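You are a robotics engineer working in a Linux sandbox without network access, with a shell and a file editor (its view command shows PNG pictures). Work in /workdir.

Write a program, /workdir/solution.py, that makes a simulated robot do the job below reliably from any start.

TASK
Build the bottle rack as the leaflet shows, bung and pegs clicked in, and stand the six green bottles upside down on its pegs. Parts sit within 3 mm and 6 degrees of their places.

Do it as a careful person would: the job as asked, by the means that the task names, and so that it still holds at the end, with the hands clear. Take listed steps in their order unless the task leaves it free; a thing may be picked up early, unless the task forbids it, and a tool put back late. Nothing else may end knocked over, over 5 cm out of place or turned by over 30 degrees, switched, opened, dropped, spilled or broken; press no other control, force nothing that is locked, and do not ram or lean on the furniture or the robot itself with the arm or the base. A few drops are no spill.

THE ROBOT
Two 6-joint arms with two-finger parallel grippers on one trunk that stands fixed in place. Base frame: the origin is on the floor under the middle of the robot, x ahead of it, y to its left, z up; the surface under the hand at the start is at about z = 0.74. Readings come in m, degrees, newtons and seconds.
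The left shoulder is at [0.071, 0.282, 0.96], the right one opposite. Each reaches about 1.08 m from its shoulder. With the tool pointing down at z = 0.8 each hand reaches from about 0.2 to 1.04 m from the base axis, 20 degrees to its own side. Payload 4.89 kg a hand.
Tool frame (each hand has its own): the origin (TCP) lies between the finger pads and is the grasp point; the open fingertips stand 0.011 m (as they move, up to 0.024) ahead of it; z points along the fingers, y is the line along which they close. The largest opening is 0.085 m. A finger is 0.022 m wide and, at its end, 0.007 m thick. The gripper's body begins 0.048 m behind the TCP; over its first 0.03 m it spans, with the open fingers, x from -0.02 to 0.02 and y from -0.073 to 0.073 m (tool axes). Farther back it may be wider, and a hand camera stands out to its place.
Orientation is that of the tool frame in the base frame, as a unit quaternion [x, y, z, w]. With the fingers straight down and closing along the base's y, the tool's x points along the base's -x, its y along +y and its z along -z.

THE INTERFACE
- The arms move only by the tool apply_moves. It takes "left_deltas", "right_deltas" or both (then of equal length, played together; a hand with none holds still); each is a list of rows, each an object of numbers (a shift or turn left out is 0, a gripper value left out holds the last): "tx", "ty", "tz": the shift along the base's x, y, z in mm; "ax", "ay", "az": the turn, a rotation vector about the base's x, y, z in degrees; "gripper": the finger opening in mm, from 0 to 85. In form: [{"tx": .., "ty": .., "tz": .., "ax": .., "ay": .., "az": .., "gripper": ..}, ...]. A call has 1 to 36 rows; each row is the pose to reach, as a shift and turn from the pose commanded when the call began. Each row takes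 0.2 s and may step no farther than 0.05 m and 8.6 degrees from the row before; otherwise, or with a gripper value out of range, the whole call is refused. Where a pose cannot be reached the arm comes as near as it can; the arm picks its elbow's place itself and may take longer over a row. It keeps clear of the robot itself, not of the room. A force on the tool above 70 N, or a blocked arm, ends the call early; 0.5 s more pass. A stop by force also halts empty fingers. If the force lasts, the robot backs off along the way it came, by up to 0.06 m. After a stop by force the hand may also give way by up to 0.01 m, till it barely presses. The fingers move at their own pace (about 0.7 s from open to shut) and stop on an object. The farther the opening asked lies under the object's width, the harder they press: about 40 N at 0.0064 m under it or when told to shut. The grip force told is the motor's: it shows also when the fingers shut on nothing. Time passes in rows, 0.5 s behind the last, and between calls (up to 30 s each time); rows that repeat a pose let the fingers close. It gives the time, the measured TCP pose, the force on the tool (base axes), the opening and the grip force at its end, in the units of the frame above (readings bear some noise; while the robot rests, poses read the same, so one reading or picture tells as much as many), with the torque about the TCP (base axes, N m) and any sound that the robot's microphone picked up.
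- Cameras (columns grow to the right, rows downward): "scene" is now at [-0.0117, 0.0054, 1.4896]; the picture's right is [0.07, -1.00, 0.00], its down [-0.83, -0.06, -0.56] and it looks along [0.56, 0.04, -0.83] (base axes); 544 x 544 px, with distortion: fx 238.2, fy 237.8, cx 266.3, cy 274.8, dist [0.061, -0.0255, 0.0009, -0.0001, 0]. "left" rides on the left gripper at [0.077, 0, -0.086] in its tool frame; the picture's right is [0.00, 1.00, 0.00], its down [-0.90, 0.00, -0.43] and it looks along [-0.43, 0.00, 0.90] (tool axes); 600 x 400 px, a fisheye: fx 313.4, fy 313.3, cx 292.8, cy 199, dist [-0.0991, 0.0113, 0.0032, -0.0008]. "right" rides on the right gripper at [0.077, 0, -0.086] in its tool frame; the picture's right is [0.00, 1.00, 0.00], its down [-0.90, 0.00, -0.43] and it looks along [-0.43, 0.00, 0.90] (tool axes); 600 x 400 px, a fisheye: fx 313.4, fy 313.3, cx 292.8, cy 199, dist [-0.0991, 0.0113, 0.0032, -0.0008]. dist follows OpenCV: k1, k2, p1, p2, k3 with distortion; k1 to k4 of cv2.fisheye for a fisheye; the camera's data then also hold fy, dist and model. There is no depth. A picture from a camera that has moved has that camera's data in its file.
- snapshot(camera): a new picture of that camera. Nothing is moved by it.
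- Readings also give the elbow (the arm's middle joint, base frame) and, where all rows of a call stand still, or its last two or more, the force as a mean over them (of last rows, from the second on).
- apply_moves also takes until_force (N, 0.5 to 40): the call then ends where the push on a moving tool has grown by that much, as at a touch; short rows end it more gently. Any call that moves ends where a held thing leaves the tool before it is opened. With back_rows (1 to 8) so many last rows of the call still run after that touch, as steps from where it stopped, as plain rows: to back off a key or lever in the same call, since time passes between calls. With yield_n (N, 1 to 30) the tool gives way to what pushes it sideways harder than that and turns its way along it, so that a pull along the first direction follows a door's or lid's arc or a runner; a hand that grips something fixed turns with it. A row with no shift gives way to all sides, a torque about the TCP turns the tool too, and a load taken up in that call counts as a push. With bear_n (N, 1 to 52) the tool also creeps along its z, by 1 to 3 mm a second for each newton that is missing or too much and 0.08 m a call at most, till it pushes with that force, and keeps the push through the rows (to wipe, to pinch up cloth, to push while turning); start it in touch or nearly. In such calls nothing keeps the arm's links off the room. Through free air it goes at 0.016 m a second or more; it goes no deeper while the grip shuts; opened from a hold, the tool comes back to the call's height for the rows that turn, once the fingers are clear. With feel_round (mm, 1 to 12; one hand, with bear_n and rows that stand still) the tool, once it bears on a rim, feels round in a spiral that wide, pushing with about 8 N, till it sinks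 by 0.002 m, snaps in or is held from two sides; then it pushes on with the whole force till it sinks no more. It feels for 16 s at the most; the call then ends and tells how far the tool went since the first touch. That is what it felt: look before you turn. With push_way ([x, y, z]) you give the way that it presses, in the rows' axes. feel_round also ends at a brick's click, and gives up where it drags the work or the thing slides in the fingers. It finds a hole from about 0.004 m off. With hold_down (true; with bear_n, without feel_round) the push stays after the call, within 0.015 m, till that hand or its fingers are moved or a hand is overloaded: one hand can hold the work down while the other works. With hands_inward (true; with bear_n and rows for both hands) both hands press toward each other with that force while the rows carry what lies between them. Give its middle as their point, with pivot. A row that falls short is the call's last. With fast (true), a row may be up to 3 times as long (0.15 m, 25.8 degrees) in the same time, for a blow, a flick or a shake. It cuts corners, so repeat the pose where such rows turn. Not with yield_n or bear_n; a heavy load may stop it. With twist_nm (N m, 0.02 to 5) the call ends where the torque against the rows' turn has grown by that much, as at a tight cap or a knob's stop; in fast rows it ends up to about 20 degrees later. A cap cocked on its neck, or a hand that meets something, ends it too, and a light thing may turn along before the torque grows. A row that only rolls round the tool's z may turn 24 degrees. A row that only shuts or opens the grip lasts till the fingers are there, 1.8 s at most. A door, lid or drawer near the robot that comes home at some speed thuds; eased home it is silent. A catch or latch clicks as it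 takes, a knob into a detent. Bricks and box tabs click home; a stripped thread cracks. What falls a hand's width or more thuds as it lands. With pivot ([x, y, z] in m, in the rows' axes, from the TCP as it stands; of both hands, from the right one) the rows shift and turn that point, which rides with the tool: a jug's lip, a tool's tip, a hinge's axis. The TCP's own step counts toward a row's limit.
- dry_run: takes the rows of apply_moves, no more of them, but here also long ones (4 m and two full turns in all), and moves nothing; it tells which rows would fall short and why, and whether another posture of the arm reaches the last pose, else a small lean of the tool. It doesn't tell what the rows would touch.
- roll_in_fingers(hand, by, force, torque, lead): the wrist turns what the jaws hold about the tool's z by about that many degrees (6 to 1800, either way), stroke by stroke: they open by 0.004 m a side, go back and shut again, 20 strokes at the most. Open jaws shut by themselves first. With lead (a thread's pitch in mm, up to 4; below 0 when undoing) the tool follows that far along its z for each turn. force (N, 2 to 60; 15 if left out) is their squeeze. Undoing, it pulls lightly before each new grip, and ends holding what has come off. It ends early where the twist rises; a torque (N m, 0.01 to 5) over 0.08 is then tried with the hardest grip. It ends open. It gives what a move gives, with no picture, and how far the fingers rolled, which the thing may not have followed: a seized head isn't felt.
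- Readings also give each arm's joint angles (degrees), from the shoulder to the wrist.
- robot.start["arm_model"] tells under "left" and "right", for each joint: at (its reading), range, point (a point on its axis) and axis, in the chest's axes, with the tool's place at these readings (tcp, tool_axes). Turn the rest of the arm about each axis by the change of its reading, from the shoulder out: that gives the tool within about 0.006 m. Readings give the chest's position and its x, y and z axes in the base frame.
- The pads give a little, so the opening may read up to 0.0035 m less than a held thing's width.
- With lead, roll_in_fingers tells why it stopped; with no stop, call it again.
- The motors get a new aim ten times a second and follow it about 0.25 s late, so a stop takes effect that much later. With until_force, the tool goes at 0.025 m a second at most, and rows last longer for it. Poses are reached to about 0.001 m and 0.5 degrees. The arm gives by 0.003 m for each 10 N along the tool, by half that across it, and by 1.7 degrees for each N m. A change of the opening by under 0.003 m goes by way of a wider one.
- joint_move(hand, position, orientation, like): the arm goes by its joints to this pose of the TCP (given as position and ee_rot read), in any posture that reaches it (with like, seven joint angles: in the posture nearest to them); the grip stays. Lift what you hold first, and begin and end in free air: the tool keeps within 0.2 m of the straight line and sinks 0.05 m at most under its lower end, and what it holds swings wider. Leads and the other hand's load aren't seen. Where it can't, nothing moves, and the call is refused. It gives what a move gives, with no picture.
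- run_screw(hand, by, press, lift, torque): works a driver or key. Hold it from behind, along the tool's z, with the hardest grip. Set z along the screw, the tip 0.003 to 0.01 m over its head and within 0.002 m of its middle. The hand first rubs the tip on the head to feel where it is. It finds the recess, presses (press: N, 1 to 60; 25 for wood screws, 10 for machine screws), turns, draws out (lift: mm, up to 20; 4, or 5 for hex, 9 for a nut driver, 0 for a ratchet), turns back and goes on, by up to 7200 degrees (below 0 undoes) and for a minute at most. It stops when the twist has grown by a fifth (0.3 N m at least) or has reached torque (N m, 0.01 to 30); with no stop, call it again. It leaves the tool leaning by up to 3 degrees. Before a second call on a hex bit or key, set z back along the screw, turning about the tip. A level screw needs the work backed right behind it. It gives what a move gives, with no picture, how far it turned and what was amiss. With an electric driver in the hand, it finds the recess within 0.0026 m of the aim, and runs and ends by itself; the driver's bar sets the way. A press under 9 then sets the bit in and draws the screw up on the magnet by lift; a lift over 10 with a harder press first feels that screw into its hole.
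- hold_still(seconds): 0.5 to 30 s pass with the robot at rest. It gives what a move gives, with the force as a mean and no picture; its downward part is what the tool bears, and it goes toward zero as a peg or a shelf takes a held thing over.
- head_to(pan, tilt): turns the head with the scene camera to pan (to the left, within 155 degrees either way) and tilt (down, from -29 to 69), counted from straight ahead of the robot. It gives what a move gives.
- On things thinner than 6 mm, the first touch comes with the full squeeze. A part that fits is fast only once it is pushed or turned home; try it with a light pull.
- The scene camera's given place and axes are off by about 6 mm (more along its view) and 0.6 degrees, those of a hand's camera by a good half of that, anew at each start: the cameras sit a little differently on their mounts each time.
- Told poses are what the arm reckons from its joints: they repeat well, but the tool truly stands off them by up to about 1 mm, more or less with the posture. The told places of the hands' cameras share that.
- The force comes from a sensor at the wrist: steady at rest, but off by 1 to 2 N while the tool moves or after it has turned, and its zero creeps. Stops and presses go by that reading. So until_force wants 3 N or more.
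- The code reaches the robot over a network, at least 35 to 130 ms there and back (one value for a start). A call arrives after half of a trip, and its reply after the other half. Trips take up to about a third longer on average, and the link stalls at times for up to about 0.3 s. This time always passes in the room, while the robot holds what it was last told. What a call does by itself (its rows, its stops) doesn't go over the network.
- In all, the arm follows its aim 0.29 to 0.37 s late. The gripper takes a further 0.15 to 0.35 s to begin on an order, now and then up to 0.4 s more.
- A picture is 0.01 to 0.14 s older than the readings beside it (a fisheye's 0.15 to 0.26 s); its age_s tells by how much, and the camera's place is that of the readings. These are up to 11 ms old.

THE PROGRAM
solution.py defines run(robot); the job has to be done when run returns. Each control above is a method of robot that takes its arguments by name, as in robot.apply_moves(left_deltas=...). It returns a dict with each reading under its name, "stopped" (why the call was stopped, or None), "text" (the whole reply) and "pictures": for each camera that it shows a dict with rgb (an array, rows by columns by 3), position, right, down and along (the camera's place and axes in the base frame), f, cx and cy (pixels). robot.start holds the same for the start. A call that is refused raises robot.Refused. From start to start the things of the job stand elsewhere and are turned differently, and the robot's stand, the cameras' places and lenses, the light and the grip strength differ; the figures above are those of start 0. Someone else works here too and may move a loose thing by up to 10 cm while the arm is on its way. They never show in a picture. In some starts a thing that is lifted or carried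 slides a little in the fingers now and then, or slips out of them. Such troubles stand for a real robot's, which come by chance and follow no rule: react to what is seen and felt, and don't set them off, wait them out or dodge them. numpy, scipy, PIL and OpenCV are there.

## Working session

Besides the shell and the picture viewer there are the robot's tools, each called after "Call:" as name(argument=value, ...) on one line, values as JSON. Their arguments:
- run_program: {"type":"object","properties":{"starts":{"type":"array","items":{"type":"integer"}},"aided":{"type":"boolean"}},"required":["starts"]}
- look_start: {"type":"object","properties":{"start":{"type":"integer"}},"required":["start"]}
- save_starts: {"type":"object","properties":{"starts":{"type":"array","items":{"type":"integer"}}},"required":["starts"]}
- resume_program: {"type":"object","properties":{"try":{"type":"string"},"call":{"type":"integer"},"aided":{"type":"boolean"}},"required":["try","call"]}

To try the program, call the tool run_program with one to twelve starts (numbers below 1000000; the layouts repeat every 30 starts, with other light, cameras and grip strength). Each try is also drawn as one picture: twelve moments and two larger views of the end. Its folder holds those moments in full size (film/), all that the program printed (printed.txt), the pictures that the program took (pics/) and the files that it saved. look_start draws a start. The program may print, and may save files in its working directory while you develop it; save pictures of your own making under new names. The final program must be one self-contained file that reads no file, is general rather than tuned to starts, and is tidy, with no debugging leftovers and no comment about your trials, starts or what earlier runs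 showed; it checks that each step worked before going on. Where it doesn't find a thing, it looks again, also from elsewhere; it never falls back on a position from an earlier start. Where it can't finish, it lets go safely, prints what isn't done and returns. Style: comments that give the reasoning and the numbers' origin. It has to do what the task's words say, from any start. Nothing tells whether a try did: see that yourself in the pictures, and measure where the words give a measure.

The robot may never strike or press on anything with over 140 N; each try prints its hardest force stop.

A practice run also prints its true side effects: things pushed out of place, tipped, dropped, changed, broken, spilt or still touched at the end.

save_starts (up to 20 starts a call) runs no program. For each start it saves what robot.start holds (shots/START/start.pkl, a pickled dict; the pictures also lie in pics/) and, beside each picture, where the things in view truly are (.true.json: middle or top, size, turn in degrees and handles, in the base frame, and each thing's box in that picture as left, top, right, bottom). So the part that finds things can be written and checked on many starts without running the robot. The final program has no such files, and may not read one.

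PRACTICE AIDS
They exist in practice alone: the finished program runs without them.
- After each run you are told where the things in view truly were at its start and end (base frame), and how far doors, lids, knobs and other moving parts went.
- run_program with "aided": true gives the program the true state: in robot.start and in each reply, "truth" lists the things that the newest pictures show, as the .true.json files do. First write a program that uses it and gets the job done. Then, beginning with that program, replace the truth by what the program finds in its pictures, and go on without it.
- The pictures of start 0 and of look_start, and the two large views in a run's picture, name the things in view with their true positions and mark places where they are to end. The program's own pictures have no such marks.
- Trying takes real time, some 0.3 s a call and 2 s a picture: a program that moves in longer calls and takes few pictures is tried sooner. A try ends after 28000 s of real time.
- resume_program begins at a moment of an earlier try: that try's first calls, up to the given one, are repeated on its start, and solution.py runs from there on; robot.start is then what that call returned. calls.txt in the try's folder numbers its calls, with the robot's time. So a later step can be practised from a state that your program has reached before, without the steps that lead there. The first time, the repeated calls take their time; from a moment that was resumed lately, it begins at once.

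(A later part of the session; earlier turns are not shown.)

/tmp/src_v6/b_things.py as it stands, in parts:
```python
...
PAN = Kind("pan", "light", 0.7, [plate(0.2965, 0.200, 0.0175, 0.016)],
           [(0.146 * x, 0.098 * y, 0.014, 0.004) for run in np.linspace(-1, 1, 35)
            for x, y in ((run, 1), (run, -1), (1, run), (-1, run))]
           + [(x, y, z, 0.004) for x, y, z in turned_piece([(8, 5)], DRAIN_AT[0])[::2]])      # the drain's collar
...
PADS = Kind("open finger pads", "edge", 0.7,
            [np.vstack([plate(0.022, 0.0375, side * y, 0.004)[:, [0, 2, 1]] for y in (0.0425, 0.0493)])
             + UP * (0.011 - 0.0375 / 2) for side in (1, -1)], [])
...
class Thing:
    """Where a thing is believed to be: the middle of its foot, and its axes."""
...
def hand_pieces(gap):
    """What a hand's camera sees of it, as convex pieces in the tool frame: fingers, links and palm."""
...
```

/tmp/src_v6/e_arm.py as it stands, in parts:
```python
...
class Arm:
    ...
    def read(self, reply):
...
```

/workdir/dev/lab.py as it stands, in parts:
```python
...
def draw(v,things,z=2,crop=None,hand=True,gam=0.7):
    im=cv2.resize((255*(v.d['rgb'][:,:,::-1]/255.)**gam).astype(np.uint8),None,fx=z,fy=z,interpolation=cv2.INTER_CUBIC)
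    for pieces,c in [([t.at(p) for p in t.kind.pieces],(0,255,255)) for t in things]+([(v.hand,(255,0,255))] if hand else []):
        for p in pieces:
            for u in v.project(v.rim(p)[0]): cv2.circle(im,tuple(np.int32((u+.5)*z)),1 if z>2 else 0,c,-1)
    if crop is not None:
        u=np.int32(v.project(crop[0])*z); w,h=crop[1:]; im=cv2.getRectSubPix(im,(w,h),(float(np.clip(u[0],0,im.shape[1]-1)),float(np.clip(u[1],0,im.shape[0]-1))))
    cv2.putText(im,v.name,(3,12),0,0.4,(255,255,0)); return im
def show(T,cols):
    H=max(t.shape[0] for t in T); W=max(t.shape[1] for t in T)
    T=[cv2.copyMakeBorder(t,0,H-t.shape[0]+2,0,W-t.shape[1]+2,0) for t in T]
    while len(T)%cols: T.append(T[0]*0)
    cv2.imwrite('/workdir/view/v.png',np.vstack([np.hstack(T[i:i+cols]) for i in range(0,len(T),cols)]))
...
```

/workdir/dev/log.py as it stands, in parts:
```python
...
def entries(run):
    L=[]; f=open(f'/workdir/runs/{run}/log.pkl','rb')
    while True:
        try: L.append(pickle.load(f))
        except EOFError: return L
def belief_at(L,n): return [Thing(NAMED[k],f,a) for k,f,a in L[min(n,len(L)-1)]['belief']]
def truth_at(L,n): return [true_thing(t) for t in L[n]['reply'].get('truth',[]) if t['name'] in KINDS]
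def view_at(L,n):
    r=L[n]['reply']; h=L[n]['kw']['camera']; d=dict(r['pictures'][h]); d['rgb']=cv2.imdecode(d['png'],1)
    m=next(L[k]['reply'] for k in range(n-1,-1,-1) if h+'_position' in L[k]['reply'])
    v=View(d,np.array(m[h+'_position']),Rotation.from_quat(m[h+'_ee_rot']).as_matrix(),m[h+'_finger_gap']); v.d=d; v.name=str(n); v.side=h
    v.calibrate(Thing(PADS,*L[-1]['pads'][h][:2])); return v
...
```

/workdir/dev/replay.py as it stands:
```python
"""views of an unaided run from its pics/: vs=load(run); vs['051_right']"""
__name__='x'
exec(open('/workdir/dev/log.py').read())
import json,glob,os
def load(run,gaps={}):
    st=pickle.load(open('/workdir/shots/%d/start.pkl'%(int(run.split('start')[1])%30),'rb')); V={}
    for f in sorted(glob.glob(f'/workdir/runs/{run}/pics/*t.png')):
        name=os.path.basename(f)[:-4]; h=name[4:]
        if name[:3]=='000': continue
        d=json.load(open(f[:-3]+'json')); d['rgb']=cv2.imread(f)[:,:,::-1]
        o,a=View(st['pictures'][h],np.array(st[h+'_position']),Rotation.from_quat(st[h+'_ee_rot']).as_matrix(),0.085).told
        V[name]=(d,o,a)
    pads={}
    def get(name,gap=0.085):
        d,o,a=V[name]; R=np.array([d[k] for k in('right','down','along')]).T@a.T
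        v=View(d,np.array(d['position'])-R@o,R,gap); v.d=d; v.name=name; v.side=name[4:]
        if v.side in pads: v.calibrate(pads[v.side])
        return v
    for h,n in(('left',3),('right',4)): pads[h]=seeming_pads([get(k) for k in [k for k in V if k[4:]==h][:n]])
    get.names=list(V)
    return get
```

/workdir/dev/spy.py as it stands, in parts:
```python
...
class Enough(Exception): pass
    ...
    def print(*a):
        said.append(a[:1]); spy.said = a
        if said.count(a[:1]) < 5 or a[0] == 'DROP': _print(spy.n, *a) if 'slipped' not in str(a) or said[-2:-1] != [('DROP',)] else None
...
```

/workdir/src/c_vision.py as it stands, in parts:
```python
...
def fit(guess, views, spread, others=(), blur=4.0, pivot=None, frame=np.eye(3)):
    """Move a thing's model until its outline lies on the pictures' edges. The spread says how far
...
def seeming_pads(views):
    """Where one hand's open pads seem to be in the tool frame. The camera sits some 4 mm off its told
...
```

```bash
cd /workdir && cat > /tmp/t9.py <<'EOF'
exec(open('/workdir/dev/replay.py').read())
L=entries('038_start68')
print({h:(p[0]*1000,p[2]) for h,p in L[-1]['pads'].items()})
T=[]
for n in (115,117,119,127):
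    v=view_at(L,n); tr=[t for t in truth_at(L,n) if t.kind is PAN]; b=[t for t in belief_at(L,n+1) if t.kind is PAN]
    T.append(draw(v,b+[Thing(PADS,*v.tool)],1.2,hand=False,gam=1))
    O=[t for t in belief_at(L,n+1) if t.kind is not PAN]
    for g in tr+b:
        f=fit(g,[v],(3,3,0,0,0,1),O,2.5); print(n,(f.foot-tr[0].foot)*1000,f.match,f.seen)
show(T,2)
EOF
python /tmp/t9.py
```

```text
{'left': (array([ 0.51, -0.56,  2.72]), 0.9733712869294855), 'right': (array([ 0.82, -0.28,  0.34]), 0.7956707687638158)}
115 [-0.95 -0.29  0.  ] 0.9891891891891892 0.9536082474226806
115 [ 2.7  -6.08 -0.  ] 0.9776536312849162 0.9322916666666667
117 [-1.42 -0.35  0.  ] 0.9951690821256038 0.9904306220095693
117 [ 7.19 -2.76 -0.  ] 0.8070014947064177 0.9758454106280194
119 [-1.33 -1.1   0.  ] 1.0 0.9575471698113207
119 [-1.3  -1.13 -0.  ] 1.0 0.9575471698113207
127 [-0.17  0.39  0.  ] 0.9867809848503701 0.36211699164345407
127 [ 6.83 -8.79 -0.  ] 0.9678899321838682 0.35446685878962536
```

View /workdir/view/v.png

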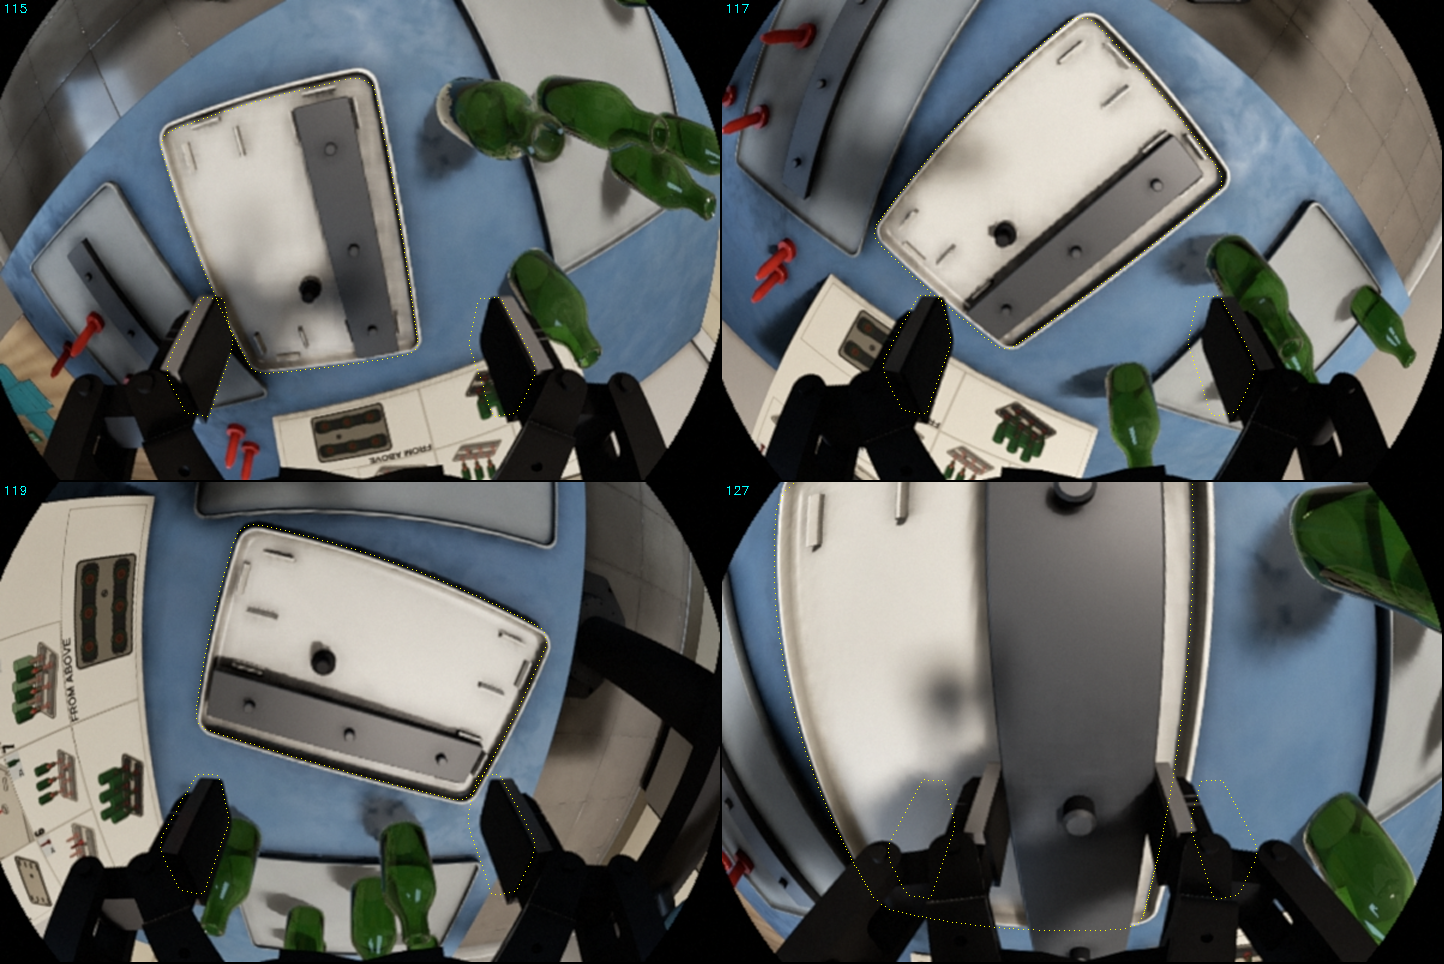

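```bash
cd /workdir && cat > /tmp/t10.py <<'EOF'
exec(open('/workdir/dev/replay.py').read())
def allfits(views):
    views = [copy.copy(view) for view in views]
    for view in views: (view.origin, view.axes), view.hand = view.told, hand_pieces(0.085)[2:]
    G=[(x,y,z) for x in (0,-.004,.004) for y in (0,-.004,.004) for z in (0,-.006,.006,-.012,.012)]
    return G,[fit(Thing(PADS,g), views, (4, 4, 4, 0.2, 0.2, 0.2), blur=6) for g in G]
g=load('038_start68'); V=[g(n) for n in g.names[3:7]]
for a,f in sorted(zip(*allfits(V)),key=lambda x:-x[1].match)[:20]: print(np.array(a)*1000,f.foot*1000,round(f.match,2))
EOF
python /tmp/t10.py; cat > /tmp/t11.py <<'EOF'
exec(open('/workdir/dev/replay.py').read())
R=[]
for f in sorted(glob.glob('/workdir/runs/0*/log.pkl')):
    run=f.split('/')[-2]; F=open(f,'rb')
    try:
        for i in range(17): e=pickle.load(F)
    except EOFError: continue
    for h,(a,b,m) in e['pads'].items(): R.append((round(m,2),run,h,a*1000))
R.sort(key=lambda r:r[0])
for r in R[:8]: print(*r)
A=np.array([r[3] for r in R]); print(len(A),A.mean(0),A.std(0),A.min(0),A.max(0)); print(np.corrcoef(A.T))
EOF
python /tmp/t11.py
```

```text
[0. 0. 6.] [ 2.97  0.34 -3.89] 1.0
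[ 4. -4. -6.] [ 2.98  0.33 -3.92] 1.0
[ 0.  4. -6.] [ 2.98  0.34 -3.92] 1.0
[0. 4. 0.] [ 2.98  0.34 -3.9 ] 1.0
[0 0 0] [ 2.98  0.34 -3.91] 1.0
[  4.   4. -12.] [ 2.98  0.33 -3.93] 1.0
[4. 0. 0.] [ 2.98  0.34 -3.91] 1.0
[4. 4. 0.] [ 2.98  0.34 -3.91] 1.0
[  0.   4. -12.] [ 2.97  0.34 -3.93] 1.0
[ 4. -4.  0.] [ 2.98  0.33 -3.91] 1.0
[ 4.  0. -6.] [ 2.98  0.33 -3.92] 1.0
[ 4.  4. -6.] [ 2.98  0.33 -3.92] 1.0
[  0.   0. -12.] [ 2.98  0.34 -3.93] 1.0
[  4.   0. -12.] [ 2.98  0.33 -3.93] 1.0
[ 0.  0. -6.] [ 2.98  0.33 -3.92] 1.0
[  4.  -4. -12.] [ 3.    0.31 -3.93] 1.0
[-4. -4.  0.] [-1.21 -2.44  1.66] 0.78
[ 0. -4. -6.] [-1.08 -2.23  1.03] 0.78
[-4. -4. -6.] [-1.11 -2.25  1.06] 0.78
[ 0. -4.  0.] [-1.19 -2.42  1.65] 0.78
0.8 038_start68 right [ 0.82 -0.28  0.34]
0.91 016_start7 left [-2.35 -3.95  5.16]
0.91 025_start53 right [-1.08  2.32  7.58]
0.92 018_start2 left [-3.11  1.27  8.21]
0.92 023_start39 right [ 0.76 -3.18  6.78]
0.93 023_start32 left [-3.25  2.86  6.4 ]
0.94 018_start5 left [-0.38 -1.7   6.05]
0.94 038_start70 left [-3.97 -2.69  5.68]
104 [-0.22 -0.23  0.16] [2.37 2.18 3.9 ] [-6.94 -4.77 -8.69] [5.72 5.29 8.7 ]
[[ 1.    0.   -0.45]
 [ 0.    1.    0.03]
 [-0.45  0.03  1.  ]]
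```

```bash
cd /workdir && cat > /tmp/t12.py <<'EOF'
exec(open('/workdir/dev/replay.py').read())
L=entries('038_start68')
print(L[8]['reply'].keys(), L[8]['reply']['text'])
V=[]
for n in (8,10,12,14):
    v=view_at(L,n); V.append(v); print(n,v.told[0]*1000,L[n-1]['reply']['right_finger_gap'],v.d['age_s'])
p=seeming_pads(V); print(p.foot*1000,p.match)
for v in V: p=seeming_pads([v]); print(p.foot*1000,p.match)
g=load('038_start68'); print(g.names[:8]); print([np.abs(g(a).image-b.image).max() for a,b in zip(g.names[3:7],V)])
EOF
python /tmp/t12.py
```

```text
dict_keys(['stopped', 'text', 'taken', 'truth', 'pictures']) taken
8 [ 78.2   0.7 -86.2] 0.0853 0.234
10 [ 78.1   1.4 -86.2] 0.0853 0.232
12 [ 78.1   1.3 -86.1] 0.0853 0.213
14 [ 78.2   1.  -86.1] 0.0853 0.226
[ 0.82 -0.28  0.34] 0.7956707687638158
[ 4.93  1.9  -4.5 ] 1.0
[ 4.78  2.47 -4.35] 1.0
[ 4.78  2.45 -4.48] 0.9992570461247937
[ 4.93  2.13 -4.35] 0.9996612696830739
['002_left', '005_left', '007_left', '010_right', '012_right', '015_right', '017_right', '020_right']
[np.float32(0.0), np.float32(0.0), np.float32(0.0), np.float32(0.0)]
```

```bash
cd /workdir && wc -l src/*.py && cat dev/build.sh && cat src/a_head.py src/b_things.py
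```

```text
  105 src/a_head.py
  160 src/b_things.py
  434 src/c_vision.py
  258 src/e_arm.py
  255 src/f_bench.py
  400 src/g_job.py
 1612 total
# build.sh [spy [drops-dict]]
cd /workdir; cat src/*.py > solution.py
[ -n "$1" ] && cat dev/spy.py >> solution.py
[ -n "$2" ] && python -c "import sys; print(open('dev/drops.py').read().replace('%s', sys.argv[1], 1))" "$2" >> solution.py
python -c "import solution" && echo built; date
"""Build the bottle rack as the leaflet shows and stand six bottles upside down on its pegs.

The leaflet's order is: bung, both rails, the pegs of the rail that lies to the left of the way from
the pan's middle to its drain, the other rail's pegs, and then the bottles, row by row in that order.

The right hand builds. The left hand lifts each bottle by its neck and holds it out level, and the
right hand takes it by its base, which turns it over without a hand having to go low among the others.
Things are found by laying their outlines on the hand cameras' pictures, and are looked at again from
just above before every grasp and every placing.

Lengths are in m and angles in degrees unless said otherwise. Sizes of things were measured in the
pictures; those of the hand come from the robot's description.
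"""
import contextlib
import copy
import itertools
from collections import namedtuple

import cv2
import numpy as np
from scipy import ndimage
from scipy.spatial.distance import cdist
from scipy.spatial.transform import Rotation

UP = np.array([0.0, 0.0, 1.0])
TABLE_Z = 0.74
FLOOR = 0.004                         # thickness of the floors of the pan and the trays
REACH = (0.25, -0.72, 1.15, 0.72)     # x0, y0, x1, y1 of what the hands can reach
CAMERA_AT = np.array([0.077, 0.0, -0.086])
CAMERA_ALONG = np.array([-0.43, 0.0, 0.903])

# Places in the pan, whose x runs from its middle to its drain, and on a rail, whose x runs along it.
DRAIN_AT = np.array([0.046, 0.0, 0.009])
BUNG_SEAT = np.array([0.046, 0.0, 0.005])
RAIL_SEATS = ((0.0, 0.052, FLOOR), (0.0, -0.052, FLOOR))
STUDS = (0.0, -0.092, 0.092)
PEG_SEAT_Z = 0.014
BOTTLE_SEAT_Z = 0.013                 # a bottle's mouth rests on the foot of its peg


class Setback(Exception):
    """A step went wrong in a way that looking again and retrying may cure."""


# Geometry


def unit(v):
    return np.asarray(v, float) / np.linalg.norm(v)


def about(axis, degrees):
    return Rotation.from_euler(axis, degrees, degrees=True).as_matrix()


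def angle_between(axes, other_axes):
    return np.degrees(Rotation.from_matrix(axes @ other_axes.T).magnitude())


def heading_of(v):
    return float(np.degrees(np.arctan2(v[1], v[0])))


def wrap(degrees, period=360.0):
    return (degrees + period / 2) % period - period / 2


def apart(a, b):
    """Distance seen from above."""
    return float(np.hypot(a[0] - b[0], a[1] - b[1]))


def square(centre, reach):
    return np.r_[centre[:2] - reach, centre[:2] + reach]


def axes_along(way):
    """Axes whose z points this way and whose y is level."""
    return about("ZY", [heading_of(way), np.degrees(np.arccos(np.clip(way[2], -1, 1)))])


def pose_at(position, yaw, slant=0.0, swing=0.0):
    """A tool pose as six numbers. From fingers straight down, the tool is slanted about its
    closing line toward the heading yaw (the camera trails behind), then swung sideways."""
    return np.r_[position, yaw, slant, swing].astype(float)


def axes_of(pose):
    return about("ZXY", [pose[3], pose[5], -pose[4]]) * [-1.0, 1.0, -1.0]


def pose_of(position, axes):
    yaw, slant = np.arctan2(-axes[0, 1], axes[1, 1]), np.arctan2(-axes[2, 0], -axes[2, 2])
    return pose_at(position, *np.degrees([yaw, slant, np.arcsin(np.clip(axes[2, 1], -1, 1))]))


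def shifted(pose, by):
    return pose + np.r_[by, 0, 0, 0]


def clearance(spheres, others, slack=0.0):
    """Least distance between two sets of spheres, given as rows (x, y, z, radius),
    if the others may stand off sideways by the slack."""
    beside = np.maximum(cdist(spheres[:, :2], others[:, :2]) - slack, 0)
    return float((np.hypot(beside, spheres[:, 2:3] - others[:, 2]) - spheres[:, 3:] - others[:, 3]).min(initial=1))


# The things


def turned_piece(profile, x=0.0):
    """Points on a convex solid of revolution, from (radius, height) pairs in mm."""
    angles = np.linspace(0, 2 * np.pi, 24, endpoint=False)
    return np.array([(x + r * np.cos(a) / 1000, r * np.sin(a) / 1000, z / 1000) for r, z in profile for a in angles])


def plate(length, width, z, corner=0.0):
    """Points round a level rectangle with rounded corners."""
    return np.vstack([turned_piece([(corner * 1000, 0)]) + (x * (length / 2 - corner), y * (width / 2 - corner), z)
                      for x in (1, -1) for y in (1, -1)])


class Kind:
    """A kind of thing: the cue that sets it off in a picture, the match that a true one exceeds, its
    outline as convex pieces above the middle of its foot, spheres (x, y, z, radius) that cover it, and
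    the faces that show instead of that outline when its y points up, it is upside down, or its y points down."""

    def __init__(self, name, cue, least_match, pieces, spheres, faces=()):
        self.name, self.cue, self.least_match, self.faces = name, cue, least_match, faces
        self.pieces, self.points, self.spheres = pieces, np.vstack([*pieces, *faces]), np.reshape(spheres, (-1, 4))
        self.radius, self.height = self.points[:, 1].max(), self.points[:, 2].max()


PAN = Kind("pan", "light", 0.7, [plate(0.2965, 0.200, 0.0175, 0.016)],
           [(0.146 * x, 0.098 * y, 0.014, 0.004) for run in np.linspace(-1, 1, 35)
            for x, y in ((run, 1), (run, -1), (1, run), (-1, run))]
           + [(x, y, z, 0.004) for x, y, z in turned_piece([(8, 5)], DRAIN_AT[0])[::2]])      # the drain's collar
DRAIN = Kind("drain", "dark", 0.4, [turned_piece([(6.8, 0)])], [])
RAIL = Kind("rail", "plain", 0.5,
            [plate(0.2633, 0.0451, 0.0132)] + [turned_piece([(4.2, 15.5), (4.2, 21)], x) for x in STUDS],
            [(x, y, 0.007, 0.007) for x in np.linspace(-0.125, 0.125, 29) for y in (-0.017, 0, 0.017)]
            + [(x, 0, 0.018, 0.005) for x in STUDS],
            [plate(0.2633, 0.0128, 0.0225)[:, [0, 2, 1]] + UP * 0.007, plate(0.2633, 0.0451, 0.0005),
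             plate(0.2633, 0.0128, -0.0225)[:, [0, 2, 1]] + UP * 0.007])
BUNG = Kind("bung", "dark", 0.5,
            [turned_piece([(5, 0), (6.5, 2), (6.5, 7)]), turned_piece([(11, 6.5), (10.8, 9.5)]),
             turned_piece([(6, 10), (6, 23.2)])],
            [(0, 0, 0.0105, 0.011), (0, 0, 0.018, 0.007)])
PEG = Kind("peg", "red", 0.45,
           [turned_piece([(14.6, 0.3), (14.7, 11.6)]), turned_piece([(7.1, 11), (7.1, 66), (3, 79.2)])],
           [(0, 0, 0.010, 0.016)] + [(0, 0, z, 0.008) for z in (0.03, 0.04, 0.05, 0.06, 0.072)])
BOTTLE = Kind("bottle", "green", 0.45,
              [turned_piece([(24.5, 1), (26.6, 3), (26.8, 86), (24.8, 96), (20, 106), (13, 118)]),
               turned_piece([(12.7, 118), (12.4, 149.5)])],
              [(0, 0, z, 0.029) for z in (0.025, 0.045, 0.07, 0.09)] + [(0, 0, z, 0.016) for z in (0.12, 0.138)]
              + [(x, y, 0.012, 0.015) for x in (0.011, -0.011) for y in (0.011, -0.011)])
# An A3 sheet that leans back by 22 degrees on a tent-shaped stand.
LEAFLET = Kind("leaflet", "light", 0.65, [(plate(0.297, 0.42, 0) + (0.1485, 0, 0)) @ about("y", 68)],
               [(0.11 + side * (0.088 - 0.4 * z), y, z, 0.024) for side in (1, -1)
                for y in np.linspace(-0.19, 0.19, 13) for z in np.linspace(0.01, 0.26, 9)])
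PADS = Kind("open finger pads", "edge", 0.7,
            [np.vstack([plate(0.022, 0.0375, side * y, 0.004)[:, [0, 2, 1]] for y in (0.0425, 0.0493)])
             + UP * (0.011 - 0.0375 / 2) for side in (1, -1)], [])
ROUND = (BUNG, PEG, BOTTLE)


class Thing:
    """Where a thing is believed to be: the middle of its foot, and its axes."""

    def __init__(self, kind, foot, axes=np.eye(3)):
        self.kind, self.foot, self.axes = kind, np.array(foot, float), axes
        self.match = self.seen = 0.0
        self.lost = False           # it has left the fingers and has not been seen since
        self.tumbled = False        # it may lie in any way, which takes a close look to tell

    def at(self, local):
        return self.foot + np.asarray(local) @ self.axes.T

    def along(self, height):
        return self.at(UP * height)

    @property
    def middle(self):
        return self.along(self.kind.height / 2)

    @property
    def yaw(self):
        return heading_of(self.axes[:, 0])

    @property
    def tilt(self):
        return float(np.degrees(np.arccos(np.clip(self.axes[2, 2], -1, 1))))

    @property
    def lowest(self):
        return self.at(self.kind.points)[:, 2].min()

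    @property
    def convincing(self):
        return self.match > self.kind.least_match

    @property
    def certain(self):
        return self.match > self.kind.least_match + 0.15

    def pieces(self):
        pieces, faces = self.kind.pieces, self.kind.faces
        if faces and self.tilt > 50:
            pieces = [faces[1]] if self.tilt > 130 else [faces[0 if self.axes[2, 1] > 0 else 2]] + pieces[1:]
        return [self.at(piece) for piece in pieces]

    def spheres(self):
        return np.c_[self.at(self.kind.spheres[:, :3]), self.kind.spheres[:, 3]]

    def carried(self, origin, axes):
        """The thing as seen from outside the frame (origin, axes) in which it is given."""
        return Thing(self.kind, origin + axes @ self.foot, axes @ self.axes)

    def relative_to(self, origin, axes):
        return self.carried(-axes.T @ origin, axes.T)

    def turned(self, turn, pivot):
        return self.carried(pivot - turn @ pivot, turn)

    def put_on(self, point):
        """The thing as it is turned now, with its middle over the point and resting at its height."""
        return Thing(self.kind, self.foot + point - np.r_[self.middle[:2], self.lowest], self.axes)

    def become(self, other):
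        self.foot, self.axes, self.lost = other.foot, other.axes, False


def spheres_of(things):
    return np.vstack([np.empty((0, 4))] + [thing.spheres() for thing in things])


def fingertip(gap):
    """How far the fingertips stand ahead of the TCP: they swing on 57 mm links,
    from 24 mm when shut to 11 mm when fully open."""
    return 0.024 - 0.057 + np.sqrt(0.057 ** 2 - (gap / 2 - 0.005) ** 2)


def hand_pieces(gap):
    """What a hand's camera sees of it, as convex pieces in the tool frame: fingers, links and palm."""
    tip, half = fingertip(gap), gap / 2
    outlines = [(0.0115, [(half, tip), (half + 0.008, tip), (half + 0.014, tip - 0.018),
                          (half + 0.014, tip - 0.04), (half, tip - 0.04)]),
                (0.019, [(half + 0.001, tip - 0.038), (half + 0.034, tip - 0.038), (0.075, -0.07),
                         (0.075, -0.085), (0.006, -0.085)]),
                (0.021, [(0, -0.055), (0.03, -0.055), (0.03, -0.085), (0, -0.085)])]
    return [np.array([(x, side * y, z) for y, z in outline for x in (depth, -depth)])
            for depth, outline in outlines for side in (1, -1)]


def hand_spheres(gap):
    """Spheres that cover a hand, in the tool frame: camera, body, and then the fingers with their links."""
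    tip, half = fingertip(gap), gap / 2
    spheres = [(0.082, 0, -0.100, 0.020), (0.055, 0, -0.115, 0.014), (-0.042, 0, -0.104, 0.026),
               (0, 0, -0.075, 0.028), (0, 0, -0.115, 0.040), (0, 0, -0.160, 0.042), (0, 0, -0.200, 0.042)]
    for side in (1, -1):
        spheres += [(x, side * (half + 0.004), tip - 0.004, 0.004) for x in (0.0075, 0, -0.0075)]
        spheres += [(x, side * (half + 0.005), tip - back, 0.007) for x in (0.005, -0.005) for back in (0.016, 0.029)]
        spheres += [(0, side * (half + 0.017), tip - 0.052, 0.017),
                    (0, side * (half / 2 + 0.037), -0.054, 0.017), (0, side * 0.055, -0.078, 0.018)]
    return np.array(spheres)
```

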